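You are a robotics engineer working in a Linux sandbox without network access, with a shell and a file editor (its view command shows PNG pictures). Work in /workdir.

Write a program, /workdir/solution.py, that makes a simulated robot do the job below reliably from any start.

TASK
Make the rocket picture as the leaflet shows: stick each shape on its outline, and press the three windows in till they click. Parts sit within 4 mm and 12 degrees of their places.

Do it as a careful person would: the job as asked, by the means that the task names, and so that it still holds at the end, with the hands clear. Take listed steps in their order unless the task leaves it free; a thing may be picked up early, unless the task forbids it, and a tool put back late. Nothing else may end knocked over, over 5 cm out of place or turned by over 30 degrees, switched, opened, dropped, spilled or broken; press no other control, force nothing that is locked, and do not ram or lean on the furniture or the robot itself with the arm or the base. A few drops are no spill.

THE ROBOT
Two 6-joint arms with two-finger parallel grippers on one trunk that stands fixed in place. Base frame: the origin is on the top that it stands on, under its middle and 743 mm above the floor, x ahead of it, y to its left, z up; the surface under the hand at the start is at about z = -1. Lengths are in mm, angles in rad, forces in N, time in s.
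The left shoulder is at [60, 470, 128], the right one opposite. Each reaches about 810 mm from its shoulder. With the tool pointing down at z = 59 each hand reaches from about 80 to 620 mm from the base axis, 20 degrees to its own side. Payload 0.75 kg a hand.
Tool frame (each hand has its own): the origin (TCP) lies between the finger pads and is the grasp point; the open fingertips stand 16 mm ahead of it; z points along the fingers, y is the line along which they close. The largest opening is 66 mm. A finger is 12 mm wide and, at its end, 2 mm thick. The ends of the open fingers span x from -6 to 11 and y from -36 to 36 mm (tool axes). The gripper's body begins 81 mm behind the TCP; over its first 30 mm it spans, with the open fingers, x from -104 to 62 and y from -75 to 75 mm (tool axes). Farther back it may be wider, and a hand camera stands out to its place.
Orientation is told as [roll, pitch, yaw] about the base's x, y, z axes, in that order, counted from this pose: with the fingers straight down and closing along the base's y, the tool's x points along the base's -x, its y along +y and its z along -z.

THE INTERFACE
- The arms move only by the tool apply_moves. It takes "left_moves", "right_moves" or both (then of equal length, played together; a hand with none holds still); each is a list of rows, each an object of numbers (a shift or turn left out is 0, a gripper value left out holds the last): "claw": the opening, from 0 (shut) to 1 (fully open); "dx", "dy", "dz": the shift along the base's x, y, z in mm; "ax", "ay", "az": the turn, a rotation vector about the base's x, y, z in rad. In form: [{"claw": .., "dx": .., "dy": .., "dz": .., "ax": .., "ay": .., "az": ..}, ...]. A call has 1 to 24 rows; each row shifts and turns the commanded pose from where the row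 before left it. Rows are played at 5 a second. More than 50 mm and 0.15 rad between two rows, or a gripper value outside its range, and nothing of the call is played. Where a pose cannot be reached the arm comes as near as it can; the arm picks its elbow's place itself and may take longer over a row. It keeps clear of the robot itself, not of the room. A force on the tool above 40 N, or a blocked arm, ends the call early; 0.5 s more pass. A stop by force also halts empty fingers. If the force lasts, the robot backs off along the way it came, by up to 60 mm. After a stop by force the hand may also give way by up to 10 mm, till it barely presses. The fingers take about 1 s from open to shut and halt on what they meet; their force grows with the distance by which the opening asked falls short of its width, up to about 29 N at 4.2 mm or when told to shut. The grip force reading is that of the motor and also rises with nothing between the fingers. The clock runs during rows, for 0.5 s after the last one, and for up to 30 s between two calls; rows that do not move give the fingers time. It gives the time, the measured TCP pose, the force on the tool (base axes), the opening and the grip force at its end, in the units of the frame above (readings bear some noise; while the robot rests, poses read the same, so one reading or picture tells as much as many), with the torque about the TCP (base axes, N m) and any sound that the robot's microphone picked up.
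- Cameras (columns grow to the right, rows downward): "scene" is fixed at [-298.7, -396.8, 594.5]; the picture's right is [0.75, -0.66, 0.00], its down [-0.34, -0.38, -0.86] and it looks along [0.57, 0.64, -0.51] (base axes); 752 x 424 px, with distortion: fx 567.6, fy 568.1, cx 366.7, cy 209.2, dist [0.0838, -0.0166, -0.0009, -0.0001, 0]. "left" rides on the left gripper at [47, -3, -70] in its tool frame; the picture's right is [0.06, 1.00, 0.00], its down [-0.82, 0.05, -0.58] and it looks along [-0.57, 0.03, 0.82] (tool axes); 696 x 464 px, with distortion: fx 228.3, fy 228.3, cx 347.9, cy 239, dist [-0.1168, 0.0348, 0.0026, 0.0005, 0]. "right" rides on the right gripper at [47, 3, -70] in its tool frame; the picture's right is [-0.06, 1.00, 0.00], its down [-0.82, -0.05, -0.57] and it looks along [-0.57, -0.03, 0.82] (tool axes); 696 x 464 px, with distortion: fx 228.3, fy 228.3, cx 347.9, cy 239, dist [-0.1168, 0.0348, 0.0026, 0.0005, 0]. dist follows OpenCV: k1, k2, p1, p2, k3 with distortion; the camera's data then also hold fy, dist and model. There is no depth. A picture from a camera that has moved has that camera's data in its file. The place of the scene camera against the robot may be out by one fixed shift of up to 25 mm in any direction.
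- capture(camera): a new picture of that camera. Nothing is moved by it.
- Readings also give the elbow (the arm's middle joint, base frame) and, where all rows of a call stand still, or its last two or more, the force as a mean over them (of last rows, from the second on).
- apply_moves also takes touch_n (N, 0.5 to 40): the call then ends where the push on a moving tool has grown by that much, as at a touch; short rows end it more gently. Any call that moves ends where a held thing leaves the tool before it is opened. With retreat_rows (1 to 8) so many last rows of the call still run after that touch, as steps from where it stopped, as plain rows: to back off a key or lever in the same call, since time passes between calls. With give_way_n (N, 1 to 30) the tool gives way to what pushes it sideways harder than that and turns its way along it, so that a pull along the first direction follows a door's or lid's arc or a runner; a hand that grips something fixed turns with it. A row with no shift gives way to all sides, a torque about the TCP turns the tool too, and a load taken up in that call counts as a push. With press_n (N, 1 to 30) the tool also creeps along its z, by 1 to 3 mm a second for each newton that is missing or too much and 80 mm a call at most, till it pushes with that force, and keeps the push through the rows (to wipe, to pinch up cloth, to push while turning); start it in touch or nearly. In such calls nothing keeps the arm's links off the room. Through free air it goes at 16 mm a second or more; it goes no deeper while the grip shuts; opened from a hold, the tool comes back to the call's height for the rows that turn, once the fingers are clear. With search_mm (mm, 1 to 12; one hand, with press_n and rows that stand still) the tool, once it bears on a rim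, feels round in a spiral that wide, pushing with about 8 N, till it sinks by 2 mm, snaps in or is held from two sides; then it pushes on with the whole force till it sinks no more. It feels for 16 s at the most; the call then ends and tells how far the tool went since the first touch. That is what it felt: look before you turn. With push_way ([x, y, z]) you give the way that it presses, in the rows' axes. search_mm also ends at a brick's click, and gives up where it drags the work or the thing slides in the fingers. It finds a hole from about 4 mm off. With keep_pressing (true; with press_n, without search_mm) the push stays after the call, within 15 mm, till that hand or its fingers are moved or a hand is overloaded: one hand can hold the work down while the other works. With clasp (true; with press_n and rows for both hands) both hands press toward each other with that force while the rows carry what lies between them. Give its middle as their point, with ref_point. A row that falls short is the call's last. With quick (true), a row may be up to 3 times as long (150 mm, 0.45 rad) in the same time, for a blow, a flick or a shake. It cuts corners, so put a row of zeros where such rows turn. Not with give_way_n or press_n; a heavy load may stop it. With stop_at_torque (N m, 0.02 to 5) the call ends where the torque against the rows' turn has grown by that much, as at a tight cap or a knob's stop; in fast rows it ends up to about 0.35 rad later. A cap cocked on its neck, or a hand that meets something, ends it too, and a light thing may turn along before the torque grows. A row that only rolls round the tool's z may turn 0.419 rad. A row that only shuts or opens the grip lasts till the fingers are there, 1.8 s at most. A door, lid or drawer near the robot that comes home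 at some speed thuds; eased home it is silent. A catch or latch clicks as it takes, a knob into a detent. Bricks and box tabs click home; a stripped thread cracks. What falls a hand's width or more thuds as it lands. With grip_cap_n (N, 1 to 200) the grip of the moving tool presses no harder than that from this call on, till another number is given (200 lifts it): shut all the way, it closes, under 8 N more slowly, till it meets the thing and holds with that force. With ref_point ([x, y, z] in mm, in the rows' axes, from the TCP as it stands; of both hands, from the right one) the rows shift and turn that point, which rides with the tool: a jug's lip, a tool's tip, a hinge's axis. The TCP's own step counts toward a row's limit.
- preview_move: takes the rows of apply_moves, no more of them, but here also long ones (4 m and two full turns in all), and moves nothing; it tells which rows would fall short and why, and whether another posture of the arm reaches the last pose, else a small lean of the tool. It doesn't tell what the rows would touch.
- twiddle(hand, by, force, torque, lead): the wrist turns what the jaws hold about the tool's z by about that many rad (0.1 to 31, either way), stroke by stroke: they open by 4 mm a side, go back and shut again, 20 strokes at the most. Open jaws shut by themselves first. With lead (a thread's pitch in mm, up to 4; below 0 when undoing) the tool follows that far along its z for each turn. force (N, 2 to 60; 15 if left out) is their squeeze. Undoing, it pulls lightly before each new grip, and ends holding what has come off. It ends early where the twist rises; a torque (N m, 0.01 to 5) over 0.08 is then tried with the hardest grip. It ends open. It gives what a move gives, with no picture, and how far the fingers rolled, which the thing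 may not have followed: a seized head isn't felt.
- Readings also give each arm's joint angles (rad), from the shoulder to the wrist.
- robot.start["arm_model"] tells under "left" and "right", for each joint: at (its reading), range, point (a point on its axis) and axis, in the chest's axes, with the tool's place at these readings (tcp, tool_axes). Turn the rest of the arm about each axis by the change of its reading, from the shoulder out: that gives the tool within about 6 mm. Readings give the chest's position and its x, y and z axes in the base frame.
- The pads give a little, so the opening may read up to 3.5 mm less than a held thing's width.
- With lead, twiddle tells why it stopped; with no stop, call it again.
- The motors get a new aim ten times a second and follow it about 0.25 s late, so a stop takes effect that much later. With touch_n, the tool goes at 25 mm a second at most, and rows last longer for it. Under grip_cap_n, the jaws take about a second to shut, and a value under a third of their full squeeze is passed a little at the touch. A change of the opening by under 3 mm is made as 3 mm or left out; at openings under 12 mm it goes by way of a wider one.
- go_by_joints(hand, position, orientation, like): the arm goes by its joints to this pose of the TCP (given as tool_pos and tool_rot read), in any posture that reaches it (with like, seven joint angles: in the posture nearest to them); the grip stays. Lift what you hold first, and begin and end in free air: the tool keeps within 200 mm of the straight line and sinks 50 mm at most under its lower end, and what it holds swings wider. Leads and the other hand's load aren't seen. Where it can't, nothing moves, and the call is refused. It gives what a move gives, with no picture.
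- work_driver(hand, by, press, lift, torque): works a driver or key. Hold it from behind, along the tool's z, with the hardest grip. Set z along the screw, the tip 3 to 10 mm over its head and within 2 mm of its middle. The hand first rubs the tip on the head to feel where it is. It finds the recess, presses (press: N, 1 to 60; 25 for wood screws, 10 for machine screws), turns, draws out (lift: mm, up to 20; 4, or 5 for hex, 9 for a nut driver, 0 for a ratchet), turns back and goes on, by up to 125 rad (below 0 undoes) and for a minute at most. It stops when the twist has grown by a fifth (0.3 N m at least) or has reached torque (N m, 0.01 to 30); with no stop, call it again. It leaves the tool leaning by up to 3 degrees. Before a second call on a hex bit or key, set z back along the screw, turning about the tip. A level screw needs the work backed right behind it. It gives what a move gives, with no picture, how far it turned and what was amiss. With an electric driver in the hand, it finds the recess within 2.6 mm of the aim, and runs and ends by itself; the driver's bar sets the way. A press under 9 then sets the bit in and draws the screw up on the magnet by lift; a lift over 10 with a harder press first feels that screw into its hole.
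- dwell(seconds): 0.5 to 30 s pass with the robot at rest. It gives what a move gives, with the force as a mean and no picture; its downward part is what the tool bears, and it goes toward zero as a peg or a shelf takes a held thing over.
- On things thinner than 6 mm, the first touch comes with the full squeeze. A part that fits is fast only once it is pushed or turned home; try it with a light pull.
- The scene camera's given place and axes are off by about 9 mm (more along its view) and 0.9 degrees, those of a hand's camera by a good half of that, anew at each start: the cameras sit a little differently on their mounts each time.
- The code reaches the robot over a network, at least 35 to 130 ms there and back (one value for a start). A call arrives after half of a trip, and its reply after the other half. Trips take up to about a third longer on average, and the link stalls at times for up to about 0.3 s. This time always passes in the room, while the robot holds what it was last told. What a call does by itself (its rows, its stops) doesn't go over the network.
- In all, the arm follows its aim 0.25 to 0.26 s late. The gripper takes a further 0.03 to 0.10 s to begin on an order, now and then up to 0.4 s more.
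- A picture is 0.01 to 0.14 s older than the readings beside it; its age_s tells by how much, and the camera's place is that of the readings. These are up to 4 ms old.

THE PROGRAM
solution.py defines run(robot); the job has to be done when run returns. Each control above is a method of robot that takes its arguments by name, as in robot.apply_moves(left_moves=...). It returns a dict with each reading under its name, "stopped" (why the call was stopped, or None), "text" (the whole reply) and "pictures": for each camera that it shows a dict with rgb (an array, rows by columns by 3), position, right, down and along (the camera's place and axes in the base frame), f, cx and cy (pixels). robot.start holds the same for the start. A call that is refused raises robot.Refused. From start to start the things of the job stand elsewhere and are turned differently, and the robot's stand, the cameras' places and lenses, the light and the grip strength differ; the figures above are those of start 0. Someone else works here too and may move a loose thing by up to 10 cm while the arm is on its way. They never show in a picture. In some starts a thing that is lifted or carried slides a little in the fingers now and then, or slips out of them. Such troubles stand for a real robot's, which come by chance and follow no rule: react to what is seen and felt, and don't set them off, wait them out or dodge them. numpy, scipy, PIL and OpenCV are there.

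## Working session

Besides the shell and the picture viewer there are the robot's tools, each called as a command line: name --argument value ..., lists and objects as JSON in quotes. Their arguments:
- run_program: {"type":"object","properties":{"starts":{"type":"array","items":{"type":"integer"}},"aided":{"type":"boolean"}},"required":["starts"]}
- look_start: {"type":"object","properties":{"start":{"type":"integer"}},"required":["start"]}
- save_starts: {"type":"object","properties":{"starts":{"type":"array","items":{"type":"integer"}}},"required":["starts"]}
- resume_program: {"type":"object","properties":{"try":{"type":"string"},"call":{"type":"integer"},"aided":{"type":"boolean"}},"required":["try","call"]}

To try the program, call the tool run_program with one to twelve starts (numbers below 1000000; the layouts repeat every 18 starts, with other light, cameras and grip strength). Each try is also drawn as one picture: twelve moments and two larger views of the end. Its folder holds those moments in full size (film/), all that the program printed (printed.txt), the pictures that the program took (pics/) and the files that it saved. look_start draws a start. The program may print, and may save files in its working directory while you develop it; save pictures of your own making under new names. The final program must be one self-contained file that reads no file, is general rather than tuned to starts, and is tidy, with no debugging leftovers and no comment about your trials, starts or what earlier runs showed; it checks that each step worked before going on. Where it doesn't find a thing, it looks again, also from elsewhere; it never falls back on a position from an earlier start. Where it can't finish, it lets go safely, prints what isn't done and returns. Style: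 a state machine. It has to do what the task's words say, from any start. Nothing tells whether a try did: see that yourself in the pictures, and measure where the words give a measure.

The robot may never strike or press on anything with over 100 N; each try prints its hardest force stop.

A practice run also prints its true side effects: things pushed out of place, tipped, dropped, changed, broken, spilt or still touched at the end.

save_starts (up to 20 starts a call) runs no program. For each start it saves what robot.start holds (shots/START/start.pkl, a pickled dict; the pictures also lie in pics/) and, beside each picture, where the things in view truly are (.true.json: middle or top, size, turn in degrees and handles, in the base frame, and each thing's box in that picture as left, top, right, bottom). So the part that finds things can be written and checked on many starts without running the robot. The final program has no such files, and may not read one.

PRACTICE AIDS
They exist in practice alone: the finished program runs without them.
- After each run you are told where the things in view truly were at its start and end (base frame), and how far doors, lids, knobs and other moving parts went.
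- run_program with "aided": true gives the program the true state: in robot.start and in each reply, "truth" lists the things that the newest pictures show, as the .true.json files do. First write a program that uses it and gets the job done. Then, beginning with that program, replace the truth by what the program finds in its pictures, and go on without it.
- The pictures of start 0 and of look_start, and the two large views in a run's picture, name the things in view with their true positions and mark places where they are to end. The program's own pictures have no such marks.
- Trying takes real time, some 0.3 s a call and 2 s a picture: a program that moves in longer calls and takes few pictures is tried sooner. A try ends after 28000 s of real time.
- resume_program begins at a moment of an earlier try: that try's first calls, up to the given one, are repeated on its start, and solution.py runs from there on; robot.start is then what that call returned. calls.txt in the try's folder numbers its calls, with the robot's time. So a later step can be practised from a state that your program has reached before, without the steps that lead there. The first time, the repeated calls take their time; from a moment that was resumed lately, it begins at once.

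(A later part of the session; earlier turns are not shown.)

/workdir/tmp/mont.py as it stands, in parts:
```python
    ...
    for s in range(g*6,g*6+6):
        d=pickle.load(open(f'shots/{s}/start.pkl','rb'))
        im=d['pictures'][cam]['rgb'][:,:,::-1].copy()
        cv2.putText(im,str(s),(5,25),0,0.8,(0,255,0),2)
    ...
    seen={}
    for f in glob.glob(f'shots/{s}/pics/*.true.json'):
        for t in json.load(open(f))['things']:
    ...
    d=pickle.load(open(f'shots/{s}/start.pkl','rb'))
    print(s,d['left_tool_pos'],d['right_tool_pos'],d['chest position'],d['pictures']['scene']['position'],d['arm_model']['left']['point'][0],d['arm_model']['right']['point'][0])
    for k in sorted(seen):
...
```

View /workdir/tmp/m_scene0.png

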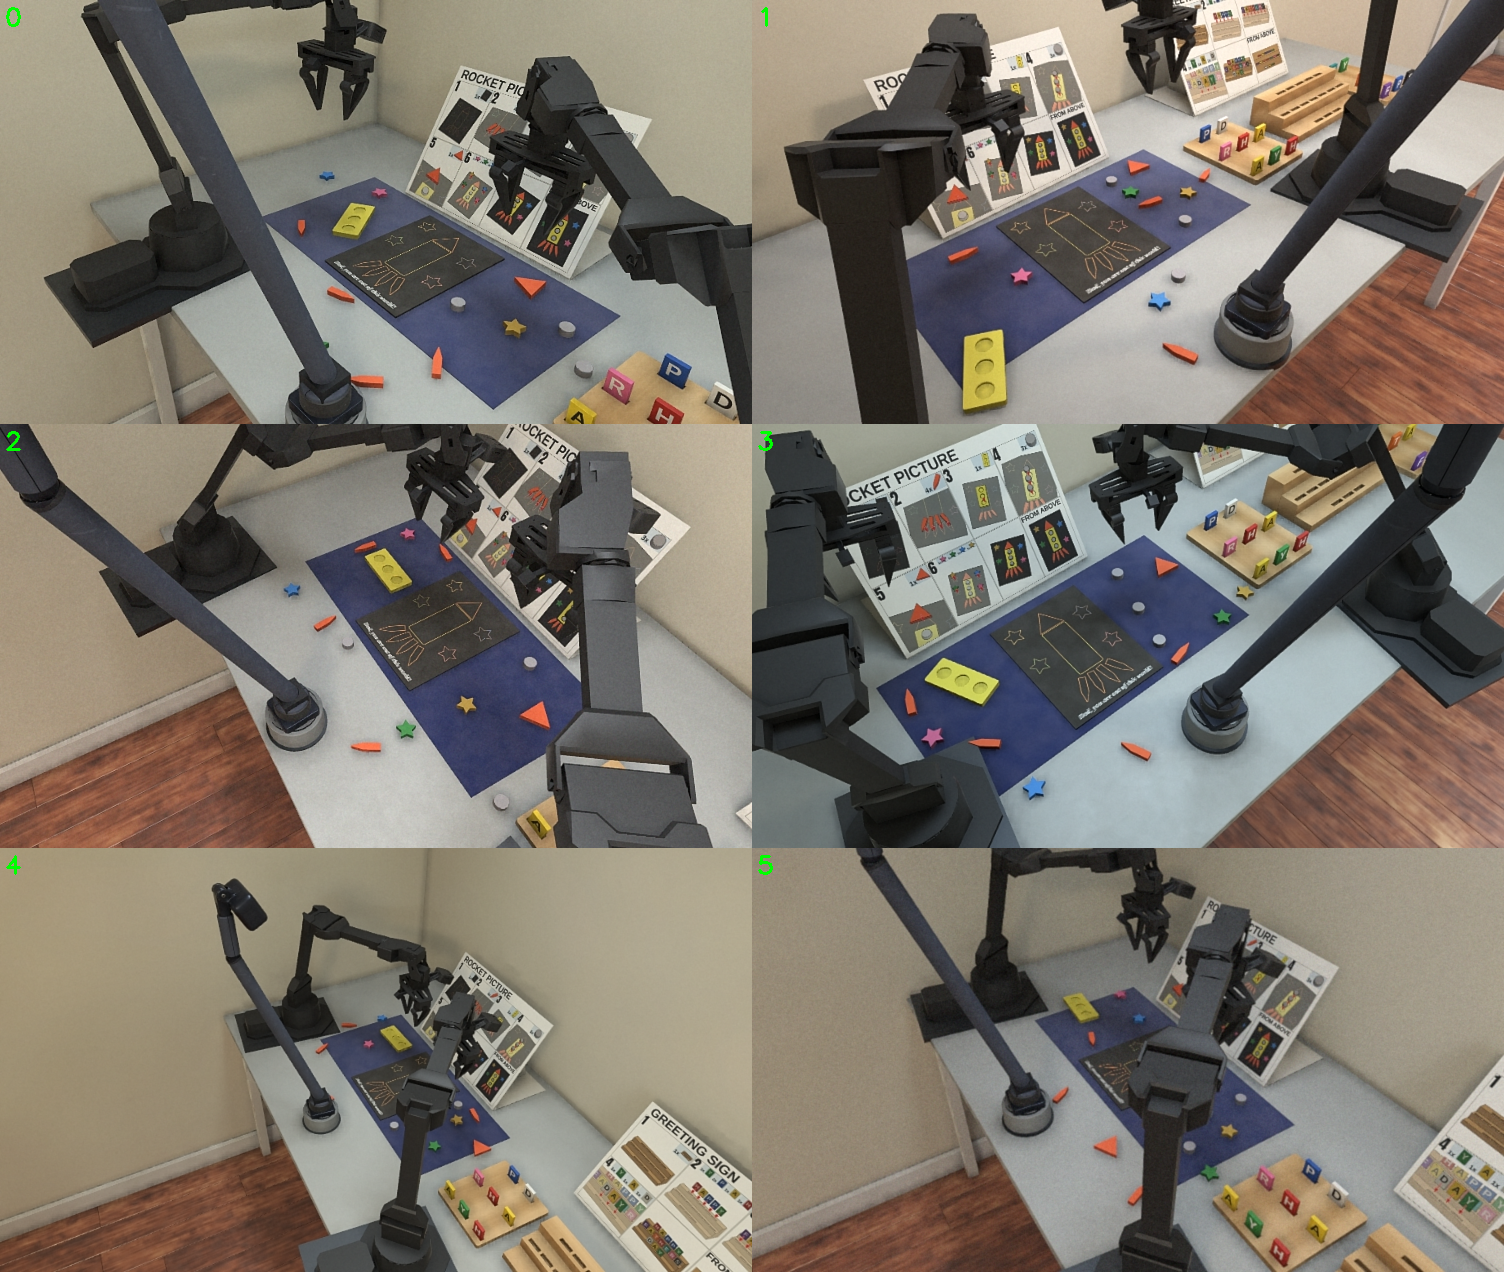

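View /workdir/tmp/m_scene1.png

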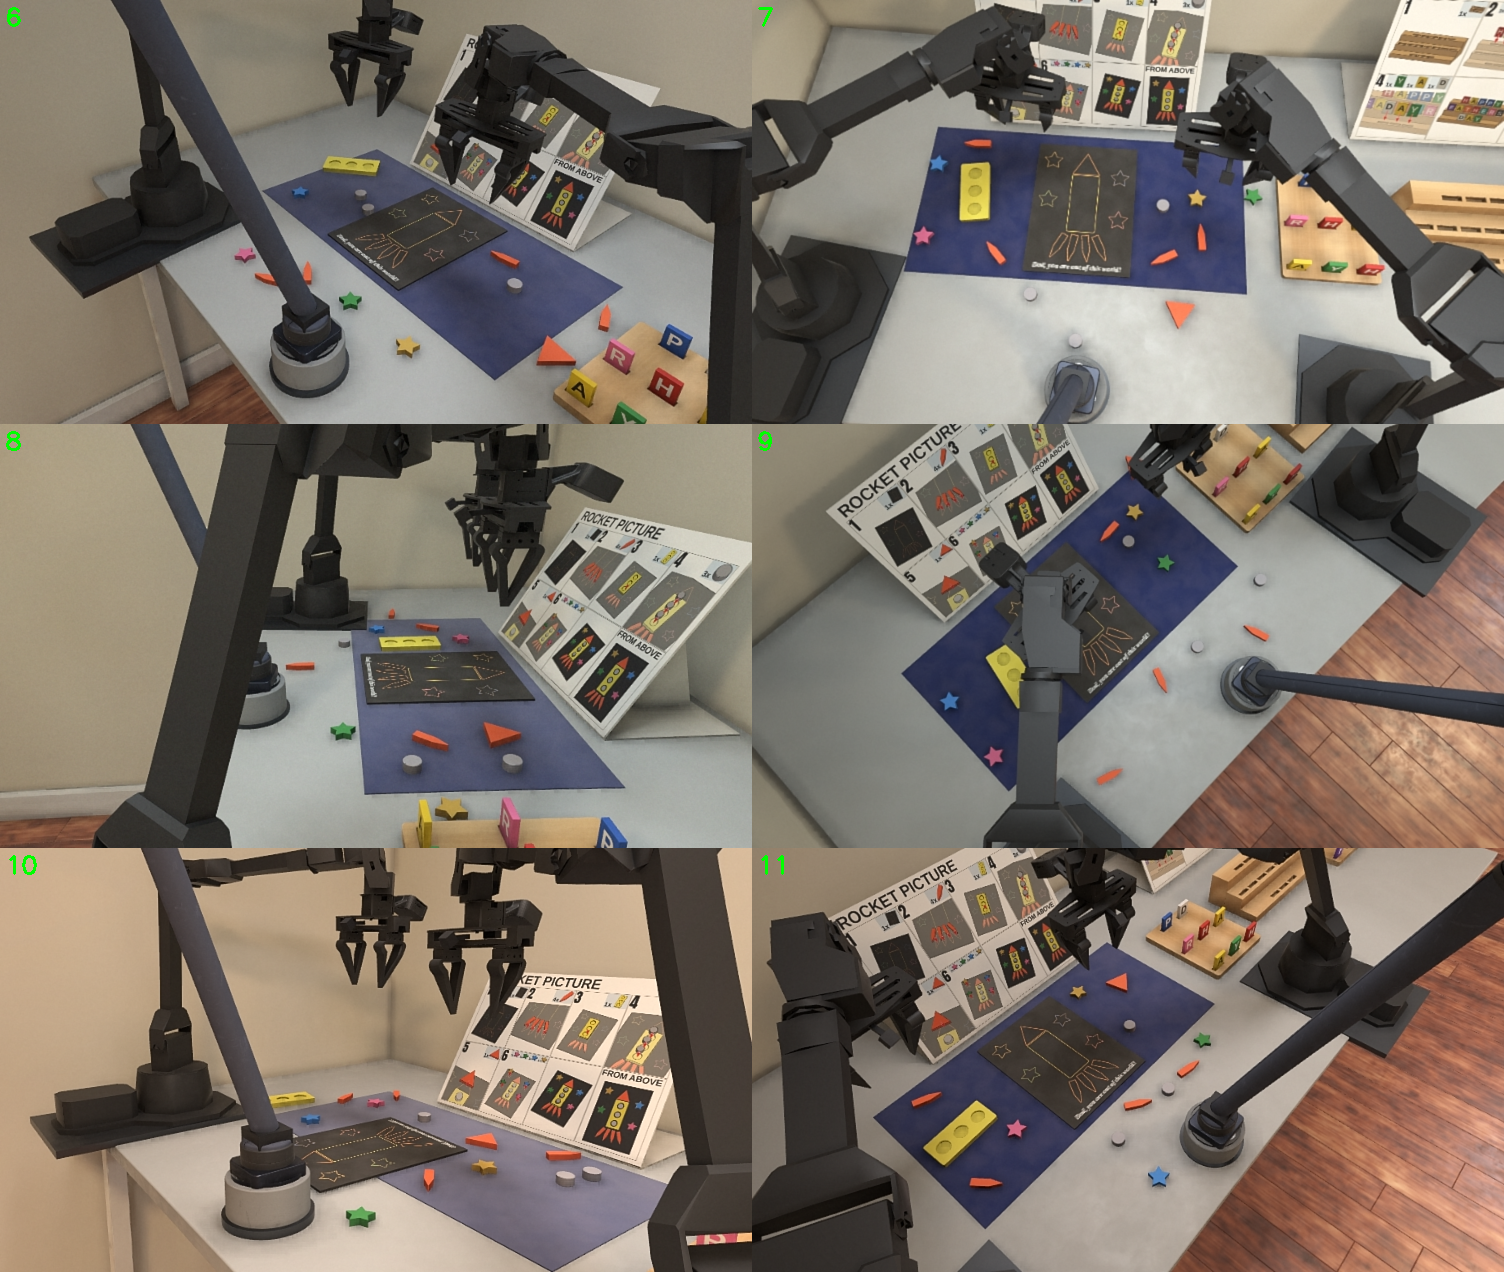

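View /workdir/tmp/m_scene2.png

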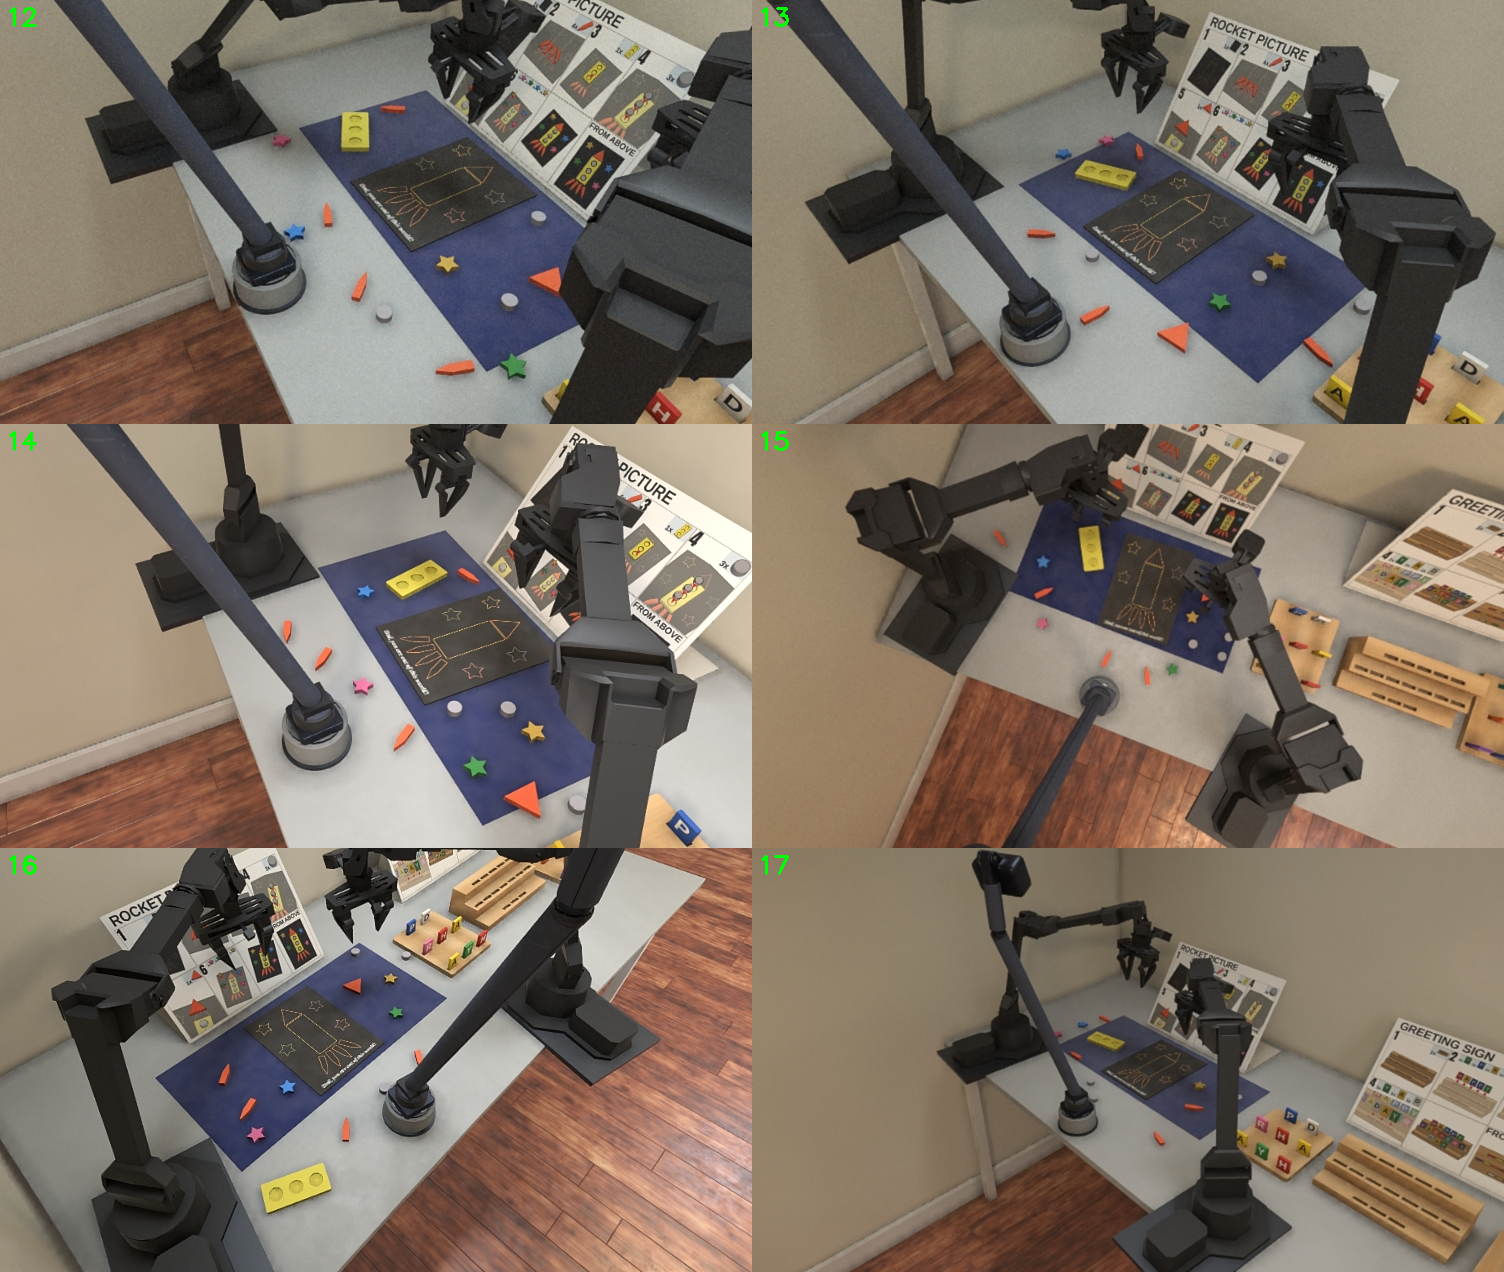

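```bash
cd /workdir; cat > tmp/lay.py <<'E'
import pickle,numpy as np,cv2,json,glob
ims=[]
for s in range(18):
    seen={}
    for f in glob.glob(f'shots/{s}/pics/*.true.json'):
        for t in json.load(open(f))['things']:
            seen[(t['name'],tuple(t['centre']))]=t
    im=np.full((300,500,3),255,np.uint8)
    P=lambda x,y:(int(250-y/3),int(250-x/3))
    for t in seen.values():
        c=np.array(t['centre'][:2]);a=np.radians(t['yaw']);R=np.array([[np.cos(a),-np.sin(a)],[np.sin(a),np.cos(a)]])
        pts=[P(*(c+R@(np.array(k)*t['size'][:2]/2))) for k in [(-1,-1),(1,-1),(1,1),(-1,1)]]
        col={'fl':(0,0,255),'st':(255,0,0),'wi':(100,100,100),'ro':(0,180,180),'no':(0,120,255)}.get(t['name'][:2],(0,0,0))
        cv2.polylines(im,[np.array(pts)],True,col,1)
    cv2.circle(im,P(0,0),15,(0,0,0),1);cv2.circle(im,P(60,470),25,(0,0,0),1);cv2.circle(im,P(60,-470),25,(0,0,0),1)
    n={}
    for t in seen.values(): n[t['name'][:2]]=n.get(t['name'][:2],0)+1
    cv2.putText(im,f"{s} f{n.get('fl')} s{n.get('st')} w{n.get('wi')} n{n.get('no')}",(5,20),0,0.6,(0,128,0),2)
    cv2.rectangle(im,(0,0),(499,299),(0,0,0))
    ims.append(im)
    d=pickle.load(open(f'shots/{s}/start.pkl','rb'))
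    b=[t for t in seen.values() if t['name']=='picture board'][0]
    ps=[t for t in seen.values() if t['name'][:2] in('fl','st','wi','ro','no')]
    print(s,b['centre'],b['yaw'],'min r0',min(round(np.hypot(*t['centre'][:2])) for t in ps),'min sh',min(round(np.hypot(t['centre'][0]-60,abs(t['centre'][1])-470)) for t in ps),'max sh',max(round(np.hypot(t['centre'][0]-60,abs(t['centre'][1])-470)) for t in ps), d['pictures']['scene']['position'],d['pictures']['scene']['f'],d['pictures']['left']['f'],d['pictures']['left']['dist'],d['pictures']['left']['rgb'].shape, set(tuple(t['size']) for t in ps)=={(13,52,10),(54,46,10),(54,120,10),(36,34,10),(24,24,13)})
cv2.imwrite('tmp/lay.png',np.vstack([np.hstack(ims[i:i+3]) for i in range(0,18,3)]))
E
python3 tmp/lay.py
```

```text
0 [360.0, 184.0, 1.0] -94.0 min r0 94 min sh 215 max sh 607 [-298.7 -396.8  594.5] 567.6 228.3 [-0.1168  0.0348  0.0026  0.0005  0.    ] (464, 696, 3) True
1 [356.0, 1.0, -3.0] -96.0 min r0 113 min sh 258 max sh 508 [-201.1  516.1  579. ] 509.3 228.3 [-0.1168  0.0348  0.0026  0.0005  0.    ] (464, 696, 3) True
2 [347.0, 19.0, 0.0] -95.0 min r0 133 min sh 201 max sh 531 [-156.  -433.1  834.5] 521.0 228.3 [-0.1168  0.0348  0.0026  0.0005  0.    ] (464, 696, 3) True
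3 [253.0, 139.0, -4.0] -78.0 min r0 142 min sh 145 max sh 553 [-353.5  370.4  816.8] 567.6 228.3 [-0.1168  0.0348  0.0026  0.0005  0.    ] (464, 696, 3) True
4 [279.0, 55.0, 2.0] -83.0 min r0 211 min sh 169 max sh 509 [ -238.6 -1094.9  1214.1] 567.6 228.3 [-0.1168  0.0348  0.0026  0.0005  0.    ] (464, 696, 3) True
5 [313.0, 52.0, -2.0] -83.0 min r0 95 min sh 205 max sh 505 [-163.8 -845.   862.9] 567.6 228.3 [-0.1168  0.0348  0.0026  0.0005  0.    ] (464, 696, 3) True
6 [346.0, 97.0, -5.0] -97.0 min r0 138 min sh 206 max sh 523 [-329.3 -440.6  604.2] 567.6 228.3 [-0.1168  0.0348  0.0026  0.0005  0.    ] (464, 696, 3) True
7 [329.0, 65.0, 0.0] -83.0 min r0 80 min sh 197 max sh 486 [-60.5 -67.4 925.2] 520.2 228.3 [-0.1168  0.0348  0.0026  0.0005  0.    ] (464, 696, 3) True
8 [301.0, 129.0, 0.0] -86.0 min r0 158 min sh 168 max sh 501 [ 184.4 -686.6  368. ] 501.5 228.3 [-0.1168  0.0348  0.0026  0.0005  0.    ] (464, 696, 3) True
9 [343.0, 115.0, -6.0] -96.0 min r0 108 min sh 173 max sh 535 [ 111.2  267.3 1049.3] 537.6 228.3 [-0.1168  0.0348  0.0026  0.0005  0.    ] (464, 696, 3) True
10 [222.0, 104.0, -6.0] 87.0 min r0 112 min sh 206 max sh 579 [-309.6 -569.   304.3] 567.6 228.3 [-0.1168  0.0348  0.0026  0.0005  0.    ] (464, 696, 3) True
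11 [329.0, 39.0, 1.0] -91.0 min r0 119 min sh 241 max sh 507 [-165.2  415.4  796.8] 500.4 228.3 [-0.1168  0.0348  0.0026  0.0005  0.    ] (464, 696, 3) True
12 [357.0, 52.0, -2.0] -89.0 min r0 108 min sh 179 max sh 542 [-145.7 -549.2  668.2] 567.6 228.3 [-0.1168  0.0348  0.0026  0.0005  0.    ] (464, 696, 3) True
13 [349.0, 56.0, 3.0] -89.0 min r0 102 min sh 285 max sh 476 [-262.7 -507.6  716.3] 567.6 228.3 [-0.1168  0.0348  0.0026  0.0005  0.    ] (464, 696, 3) True
14 [326.0, 66.0, -2.0] -94.0 min r0 123 min sh 229 max sh 456 [-165.1 -503.1  752.7] 567.6 228.3 [-0.1168  0.0348  0.0026  0.0005  0.    ] (464, 696, 3) True
15 [319.0, 42.0, 1.0] -76.0 min r0 104 min sh 166 max sh 487 [ 100.3   32.6 1002. ] 365.0 228.3 [-0.1168  0.0348  0.0026  0.0005  0.    ] (464, 696, 3) True
16 [288.0, 66.0, -5.0] -77.0 min r0 74 min sh 198 max sh 514 [-333.5  317.1  790.3] 442.0 228.3 [-0.1168  0.0348  0.0026  0.0005  0.    ] (464, 696, 3) True
17 [336.0, 72.0, -2.0] -86.0 min r0 109 min sh 150 max sh 530 [ -644.9 -1017.4   985.1] 567.6 228.3 [-0.1168  0.0348  0.0026  0.0005  0.    ] (464, 696, 3) True
```

View /workdir/tmp/lay.png

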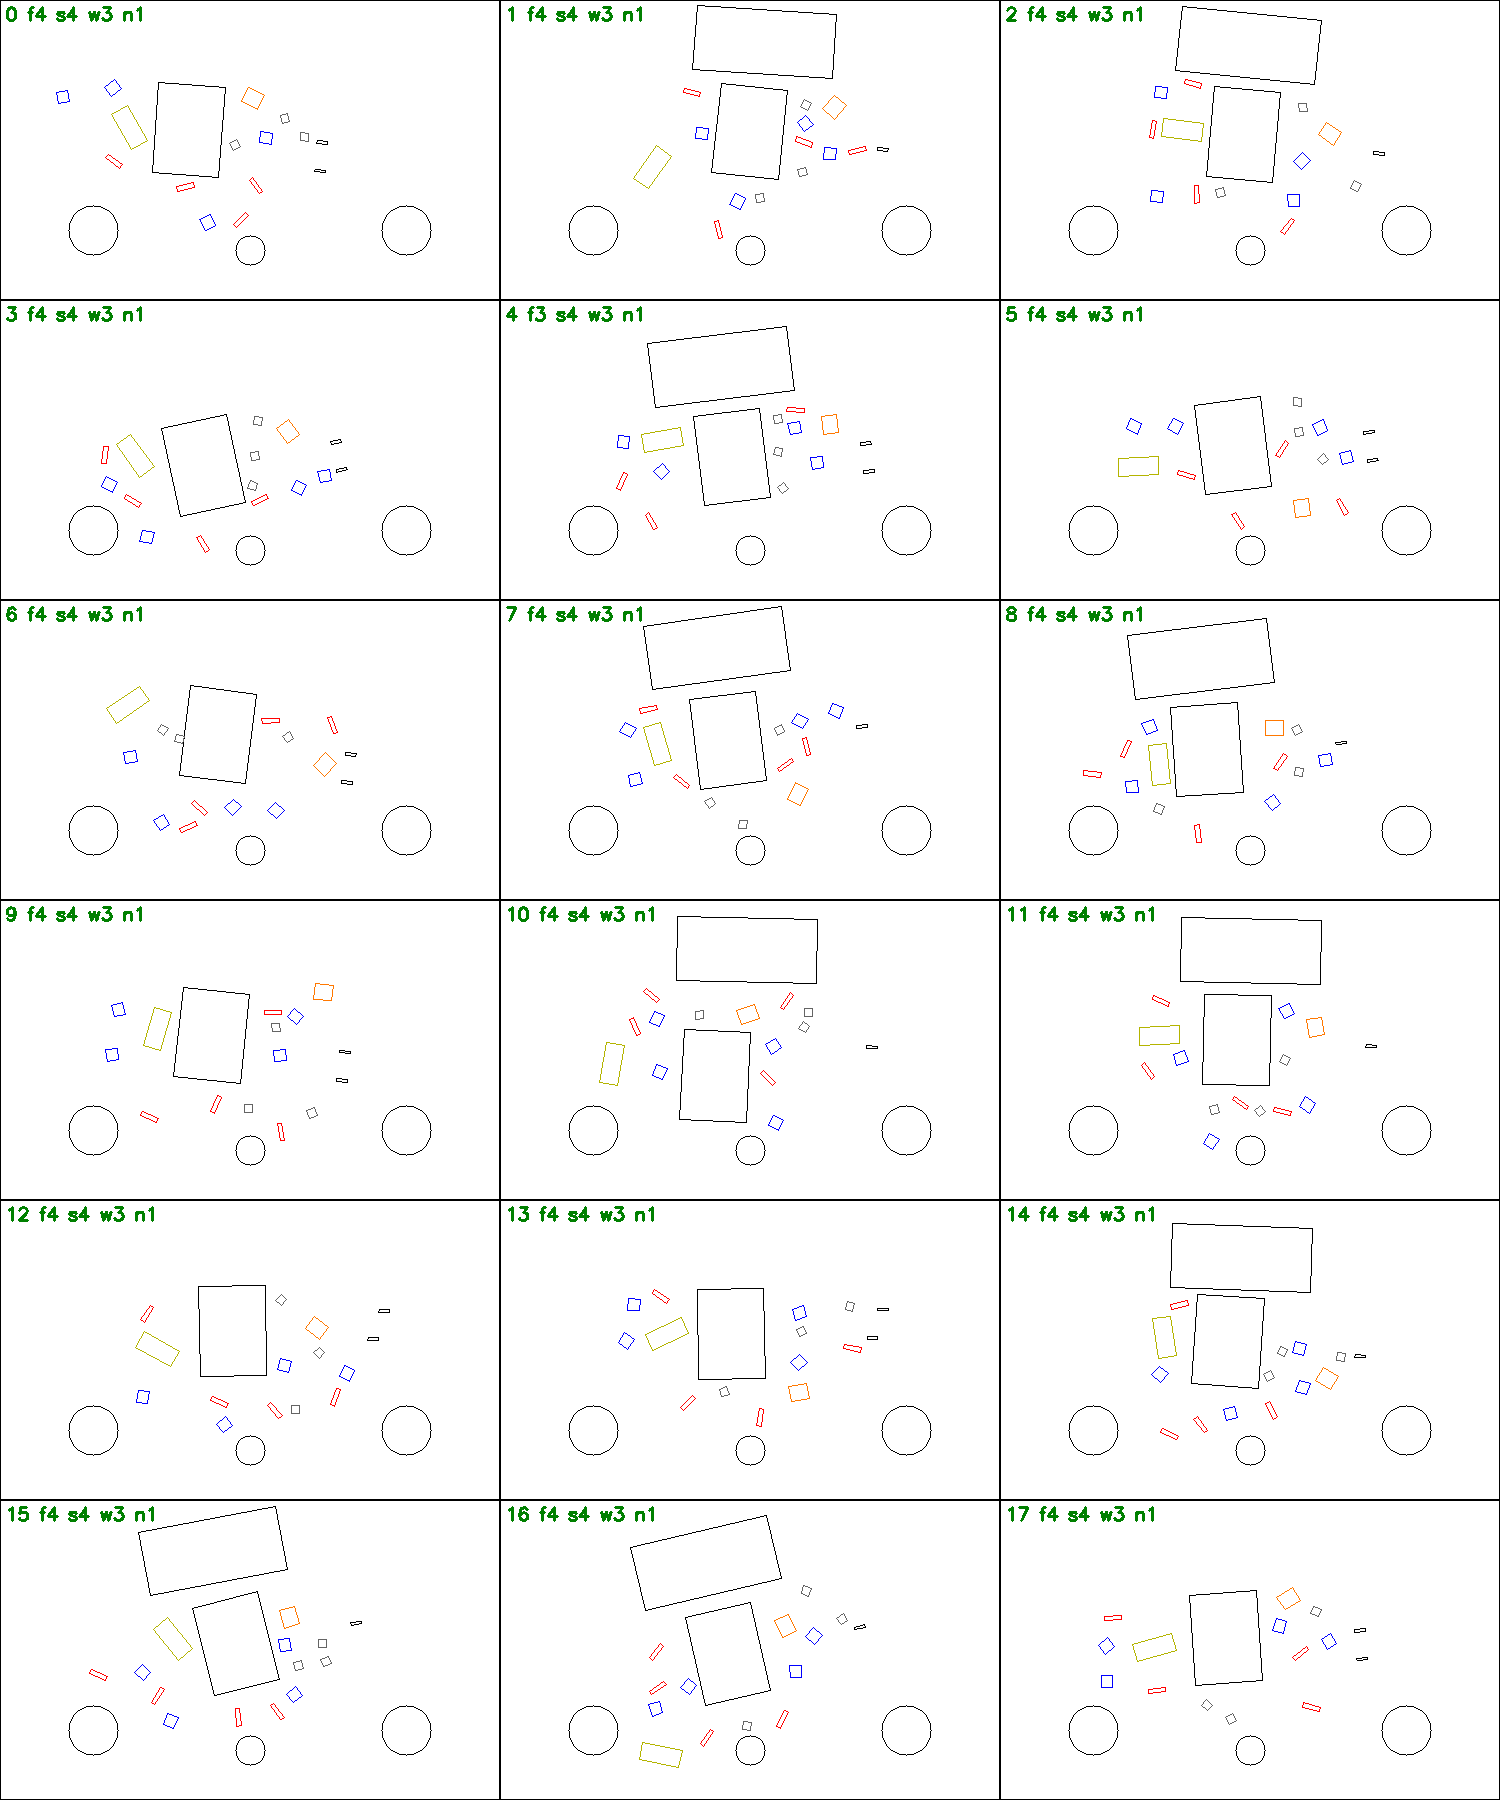

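look_start --start 7

```text
time: 0.0
left_tool_pos: [382.6, 166.7, 201.1]
left_tool_rot: [0.015, 0.017, -0.004]
left_wrist_force: [-0.6, 0.1, -1.2]
left_ft_torque: [0.03, 0.02, -0.04]
left_opening: 66.0
left_finger_force: 0.1
left_joint angles: [0.754, 0.307, 0.0, 1.248, 0.002, 1.611, 0.749]
left_elbow: [168.1, 369.2, 396.0]
right_tool_pos: [313.5, -160.9, 267.5]
right_tool_rot: [-0.014, 0.012, 0.005]
right_wrist_force: [0.6, -0.1, -0.3]
right_ft_torque: [-0.02, -0.03, -0.01]
right_opening: 66.0
right_finger_force: 0.1
right_joint angles: [0.883, 0.168, 0.0, 1.225, 0.0, 1.77, 0.878]
right_elbow: [128.9, -385.8, 413.9]
chest position: [0.0, -0.1, 128.1]
chest axes: [[1.0, -0.0003, 0.0], [0.0003, 1.0, 0.0], [0.0, 0.0, 1.0]]
pictures: runs/002_start7/pics/000_scene.png, runs/002_start7/pics/000_right.png, runs/002_start7/pics/000_left.png
```

```bash
cd /workdir; cat > tmp/geo.py <<'E'
import pickle,numpy as np,cv2,json,glob
def things(s):
    seen={}
    for f in glob.glob(f'/workdir/shots/{s}/pics/*.true.json'):
        for t in json.load(open(f))['things']:
            seen[(t['name'],tuple(t['centre']))]=t
    return list(seen.values())
def load(s): return pickle.load(open(f'/workdir/shots/{s}/start.pkl','rb'))
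def proj(p,P):
    R=np.array([p['right'],p['down'],p['along']]);q=(P-np.array(p['position']))@R.T
    x=q[...,0]/q[...,2];y=q[...,1]/q[...,2];k1,k2,p1,p2,k3=p.get('dist',[0]*5);r=x*x+y*y
    g=1+k1*r+k2*r*r+k3*r**3
    return np.stack([p['f']*(x*g+2*p1*x*y+p2*(r+2*x*x))+p['cx'],p.get('fy',p['f'])*(y*g+p1*(r+2*y*y)+2*p2*x*y)+p['cy']],-1)
E
cat > tmp/a.py <<'E'
import sys;sys.path.insert(0,'tmp')
from geo import *
ims=[]
for s in range(18):
    d=load(s);b=[t for t in things(s) if t['name']=='picture board'][0]
    a=np.radians(b['yaw']);u,v=np.meshgrid(np.arange(-125,125,1.),np.arange(160,-160,-1.))
    P=np.stack([b['centre'][0]+u*np.cos(a)-v*np.sin(a),b['centre'][1]+u*np.sin(a)+v*np.cos(a),0*u+b['centre'][2]+2],-1)
    p=d['pictures']['scene'];m=proj(p,P).astype(np.float32)
    im=cv2.remap(p['rgb'][:,:,::-1],m[...,0],m[...,1],cv2.INTER_CUBIC)
    cv2.putText(im,str(s),(5,20),0,0.6,(0,255,0),2);ims.append(im)
cv2.imwrite('tmp/a.png',np.vstack([np.hstack(ims[i:i+6]) for i in (0,6,12)]))
E
python3 tmp/a.py
```

```text
(no output)
```

View /workdir/tmp/a.png

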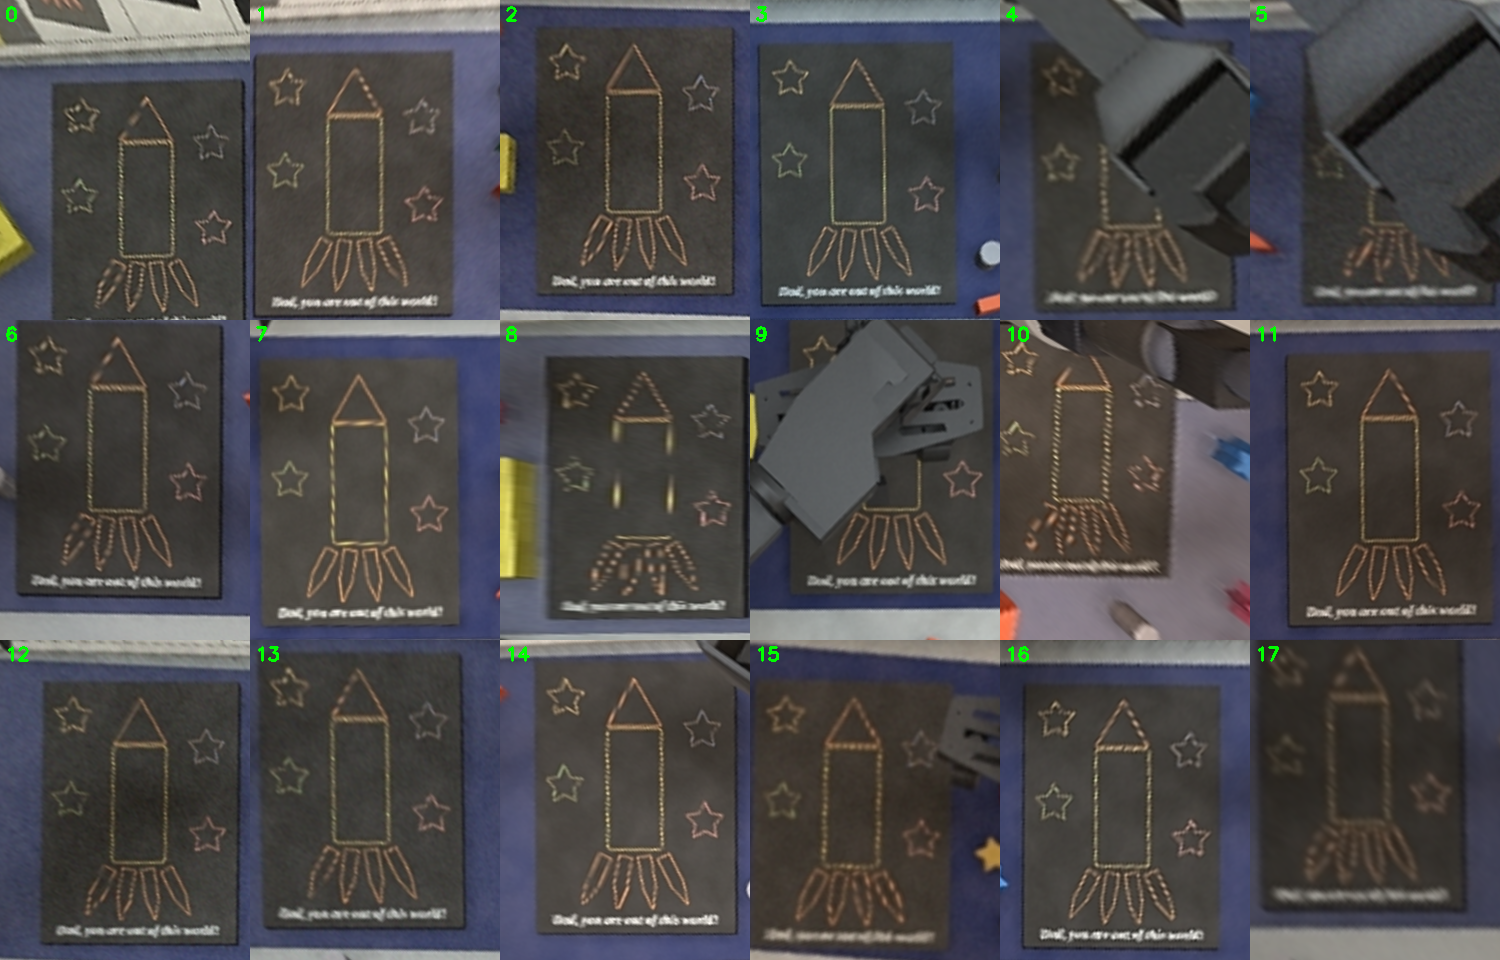

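View /workdir/runs/002_start7/pics/000_scene.png

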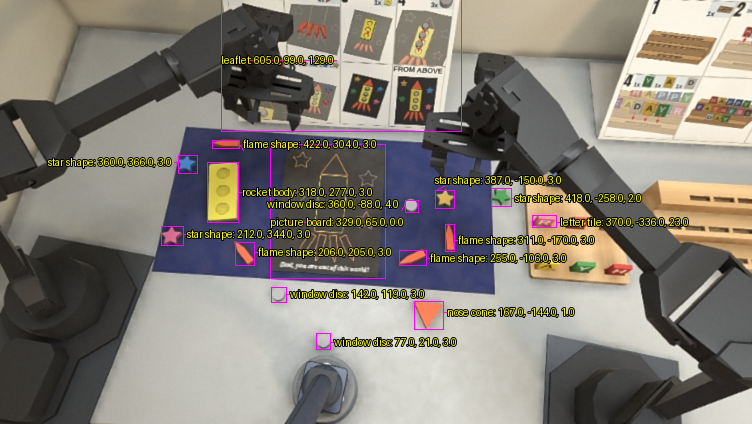

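```bash
cd /workdir; cat > tmp/a.py <<'E'
import sys;sys.path.insert(0,'tmp')
from geo import *
ims=[]
for s,(x0,y0,x1,y1) in [(8,(490,70,752,320)),(3,(80,0,342,250)),(10,(425,100,687,350)),(12,(420,0,682,250))]:
    im=load(s)['pictures']['scene']['rgb'][y0:y1,x0:x1,::-1]
    ims.append(cv2.resize(im,None,fx=2.6,fy=2.6,interpolation=cv2.INTER_CUBIC))
cv2.imwrite('tmp/a.png',np.vstack([np.hstack(ims[:2]),np.hstack(ims[2:])]))
E
python3 tmp/a.py
```

```text
(no output)
```

View /workdir/tmp/a.png

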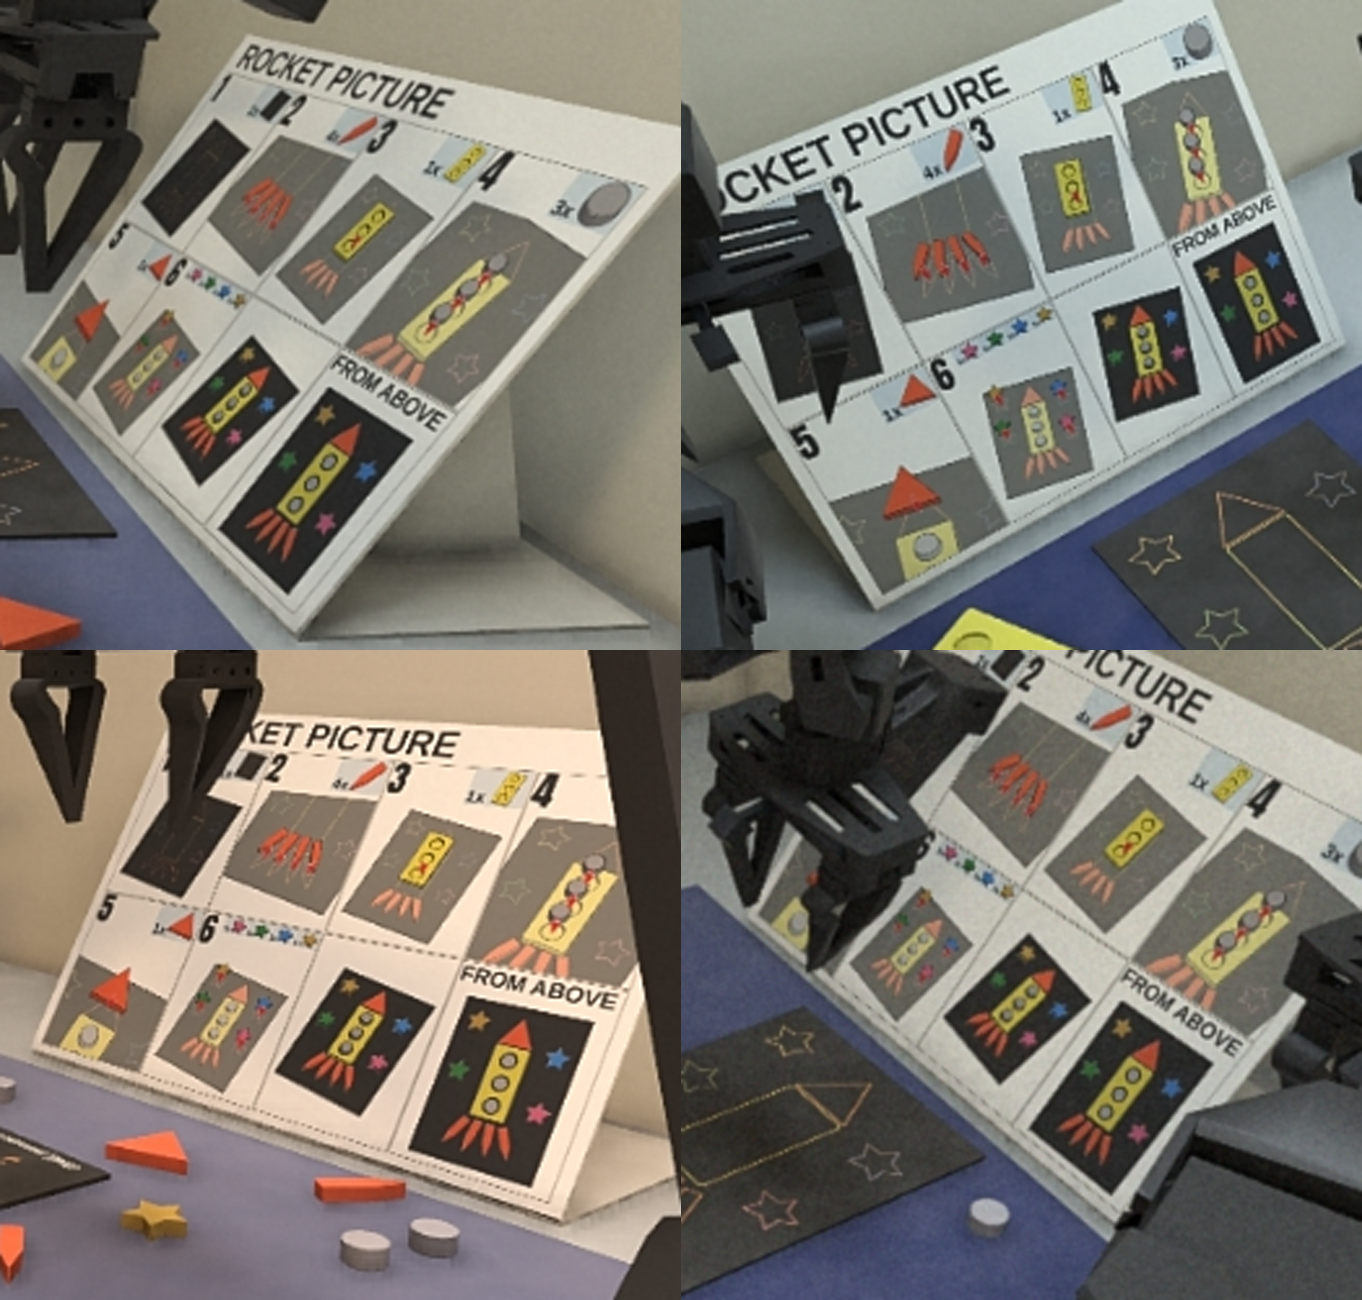

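```bash
cd /workdir; cat > solution.py <<'E'
import numpy as np, time, pickle, os
from scipy.spatial.transform import Rotation as Ro
def run(robot):
    log=[]
    print(os.getcwd(), [m for m in dir(robot) if not m.startswith('_')])
    print({k:v for k,v in robot.start.items() if k not in('pictures','text','arm_model','truth')})
    print(robot.start.get('truth')[:2])
    def rec(tag,r):
        log.append((tag,dict(r)))
    def mv(h,d=(0,0,0),a=(0,0,0),claw=None,n=None,**k):
        n=n or int(max(1,np.ceil(np.linalg.norm(d)/30),np.ceil(np.linalg.norm(a)/0.12)))
        row=dict(dx=d[0]/n,dy=d[1]/n,dz=d[2]/n,ax=a[0]/n,ay=a[1]/n,az=a[2]/n)
        if claw is not None: row['claw']=claw
        t=time.time();r=robot.apply_moves(**{h+'_moves':[row]*n},**k)
        print('mv',d,a,claw,'t',r['time'],r[h+'_tool_pos'],r[h+'_tool_rot'],r[h+'_wrist_force'],r[h+'_opening'],r[h+'_finger_force'],r['stopped'],list(r['pictures']),round(time.time()-t,2))
        rec('mv',r);return r
    def cap(h):
        t=time.time();r=robot.capture(camera=h);print('cap',r.get('time'),list(r['pictures']),round(time.time()-t,2));rec('cap',r);return r
    r=mv('right',(-50,-150,0));print(r['text']);print(list(r))
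    mv('left',(-60,-100,-50));r=cap('left');print(r['text']);print(list(r))
    mv('left');mv('left')
    for i in range(6): mv('left',(1,0,0))
    for i in range(6): mv('left',(-1,0,0))
    mv('left',(0,0,-80));cap('left')
    mv('left',claw=0.4);cap('left')
    mv('left',claw=0.0);cap('left');cap('scene')
    print(robot.preview_move(left_moves=[dict(dx=-250,dy=-40,dz=-50)])['text'])
    print(robot.preview_move(left_moves=[dict(dx=600)]))
    pickle.dump(log,open('log.pkl','wb'))
E
```

```text
(no output)
```

run_program --starts '[7]' --aided true

```text
start 7: the program ran to its end; ended at 18 s after 26 calls; force stops 0; side effects: none; picture: runs/003_start7/film.png
truly, at the start (base frame, mm): picture board middle [329.0, 65.0, 0.0], turned -83.0 degrees; rocket body middle [318.0, 277.0, 3.0], turned -74.0 degrees; nose cone middle [167.0, -144.0, 1.0], turned -26.0 degrees; flame shape middle [422.0, 304.0, 3.0], turned -169.0 degrees; flame shape middle [206.0, 205.0, 3.0], turned 141.0 degrees; flame shape middle [311.0, -170.0, 3.0], turned 102.0 degrees; flame shape middle [255.0, -106.0, 3.0], turned -144.0 degrees; star shape middle [387.0, -150.0, 3.0], turned 58.0 degrees; star shape middle [360.0, 366.0, 3.0], turned 60.0 degrees; star shape middle [418.0, -258.0, 2.0], turned -114.0 degrees; star shape middle [212.0, 344.0, 3.0], turned -76.0 degrees; window disc middle [142.0, 119.0, 3.0], turned 126.0 degrees; window disc middle [360.0, -88.0, 4.0], turned 25.0 degrees; window disc middle [77.0, 21.0, 3.0], turned -4.0 degrees; leaflet middle [605.0, 99.0, 129.0], turned -82.0 degrees; letter tile middle [370.0, -336.0, 23.0], turned -83.0 degrees
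truly, at the end (base frame, mm): picture board middle [329.0, 65.0, 0.0], turned -83.0 degrees; rocket body middle [318.0, 277.0, 3.0], turned -74.0 degrees; nose cone middle [167.0, -144.0, 1.0], turned -26.0 degrees; flame shape middle [422.0, 304.0, 3.0], turned -169.0 degrees; flame shape middle [206.0, 205.0, 3.0], turned 141.0 degrees; flame shape middle [311.0, -170.0, 3.0], turned 102.0 degrees; flame shape middle [255.0, -106.0, 3.0], turned -144.0 degrees; star shape middle [387.0, -150.0, 3.0], turned 58.0 degrees; star shape middle [360.0, 366.0, 3.0], turned 60.0 degrees; star shape middle [418.0, -258.0, 2.0], turned -114.0 degrees; star shape middle [212.0, 344.0, 3.0], turned -76.0 degrees; window disc middle [142.0, 119.0, 3.0], turned 126.0 degrees; window disc middle [360.0, -88.0, 4.0], turned 25.0 degrees; window disc middle [77.0, 21.0, 3.0], turned -4.0 degrees; letter tile middle [286.0, -347.0, 23.0], turned -83.0 degrees; letter tile middle [293.0, -409.0, 23.0], turned -83.0 degrees
ft hand would fall short: row 1 (row 1: the arm is stretched; short by 436.0 mm and 0.0 rad; no clear posture reaches the last pose from here)', 'left hand would fall short': 'row 1 (row 1: the arm is stretched; short by 436.0 mm and 0.0 rad; no clear posture reaches the last pose from here)', 'truth': [{'name': 'picture board', 'centre': [329.0, 65.0, 0.0], 'size': [200.0, 270.0, 4.0], 'yaw': -83.0, 'tilt': 0, 'foot_top_z': [-2.0, 2.0]}, {'name': 'rocket body', 'centre': [318.0, 277.0, 3.0], 'size': [54.0, 120.0, 10.0], 'yaw': -74.0, 'tilt': 0, 'foot_top_z': [-2.0, 8.0]}, {'name': 'nose cone', 'centre': [167.0, -144.0, 1.0], 'size': [54.0, 46.0, 10.0], 'yaw': -26.0, 'tilt': 0, 'foot_top_z': [-4.0, 6.0]}, {'name': 'flame shape', 'centre': [422.0, 304.0, 3.0], 'size':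 [13.0, 52.0, 10.0], 'yaw': -169.0, 'tilt': 0, 'foot_top_z': [-2.0, 8.0]}, {'name': 'flame shape', 'centre': [206.0, 205.0, 3.0], 'size': [13.0, 52.0, 10.0], 'yaw': 141.0, 'tilt': 0, 'foot_top_z': [-2.0, 8.0]}, {'name': 'flame shape', 'centre': [311.0, -170.0, 3.0], 'size': [13.0, 52.0, 10.0], 'yaw': 102.0, 'tilt': 0, 'foot_top_z': [-2.0, 8.0]}, {'name': 'flame shape', 'centre': [255.0, -106.0, 3.0], 'size': [13.0, 52.0, 10.0], 'yaw': -144.0, 'tilt': 0, 'foot_top_z': [-2.0, 8.0]}, {'name': 'star shape', 'centre': [387.0, -150.0, 3.0], 'size': [36.0, 34.0, 10.0], 'yaw': 58.0, 'tilt': 0, 'foot_top_z': [-2.0, 8.0]}, {'name': 'star shape', 'centre': [360.0, 366.0, 3.0], 'size': [36.0, 34.0, 10.0], 'yaw': 60.0, 'tilt': 0, 'foot_top_z': [-2.0, 8.0]}, {'name': 'star shape', 'centre': [418.0, -258.0, 2.0], 'size': [36.0, 34.0, 10.0], 'yaw': -114.0, 'tilt': 3, 'foot_top_z': [-4.0, 8.0]}, {'name': 'star shape', 'centre': [212.0, 344.0, 3.0], 'size': [36.0, 34.0, 10.0], 'yaw': -76.0, 'tilt': 0, 'foot_top_z': [-2.0, 8.0]}, {'name': 'window disc', 'centre': [142.0, 119.0, 3.0], 'size': [24.0, 24.0, 13.0], 'yaw': 126.0, 'tilt': 0, 'foot_top_z': [-4.0, 9.0]}, {'name': 'window disc', 'centre': [360.0, -88.0, 4.0], 'size': [24.0, 24.0, 13.0], 'yaw': 25.0, 'tilt': 0, 'foot_top_z': [-2.0, 11.0]}, {'name': 'window disc', 'centre': [77.0, 21.0, 3.0], 'size': [24.0, 24.0, 13.0], 'yaw': -4.0, 'tilt': 0, 'foot_top_z': [-4.0, 9.0]}, {'name': 'letter tile', 'centre': [286.0, -347.0, 23.0], 'size': [32.0, 8.0, 44.0], 'yaw': -83.0, 'tilt': 0, 'foot_top_z': [1.0, 45.0]}, {'name': 'letter tile', 'centre': [293.0, -409.0, 23.0], 'size': [32.0, 8.0, 44.0], 'yaw': -83.0, 'tilt': 0, 'foot_top_z': [1.0, 45.0]}], 'pictures': {}}
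```

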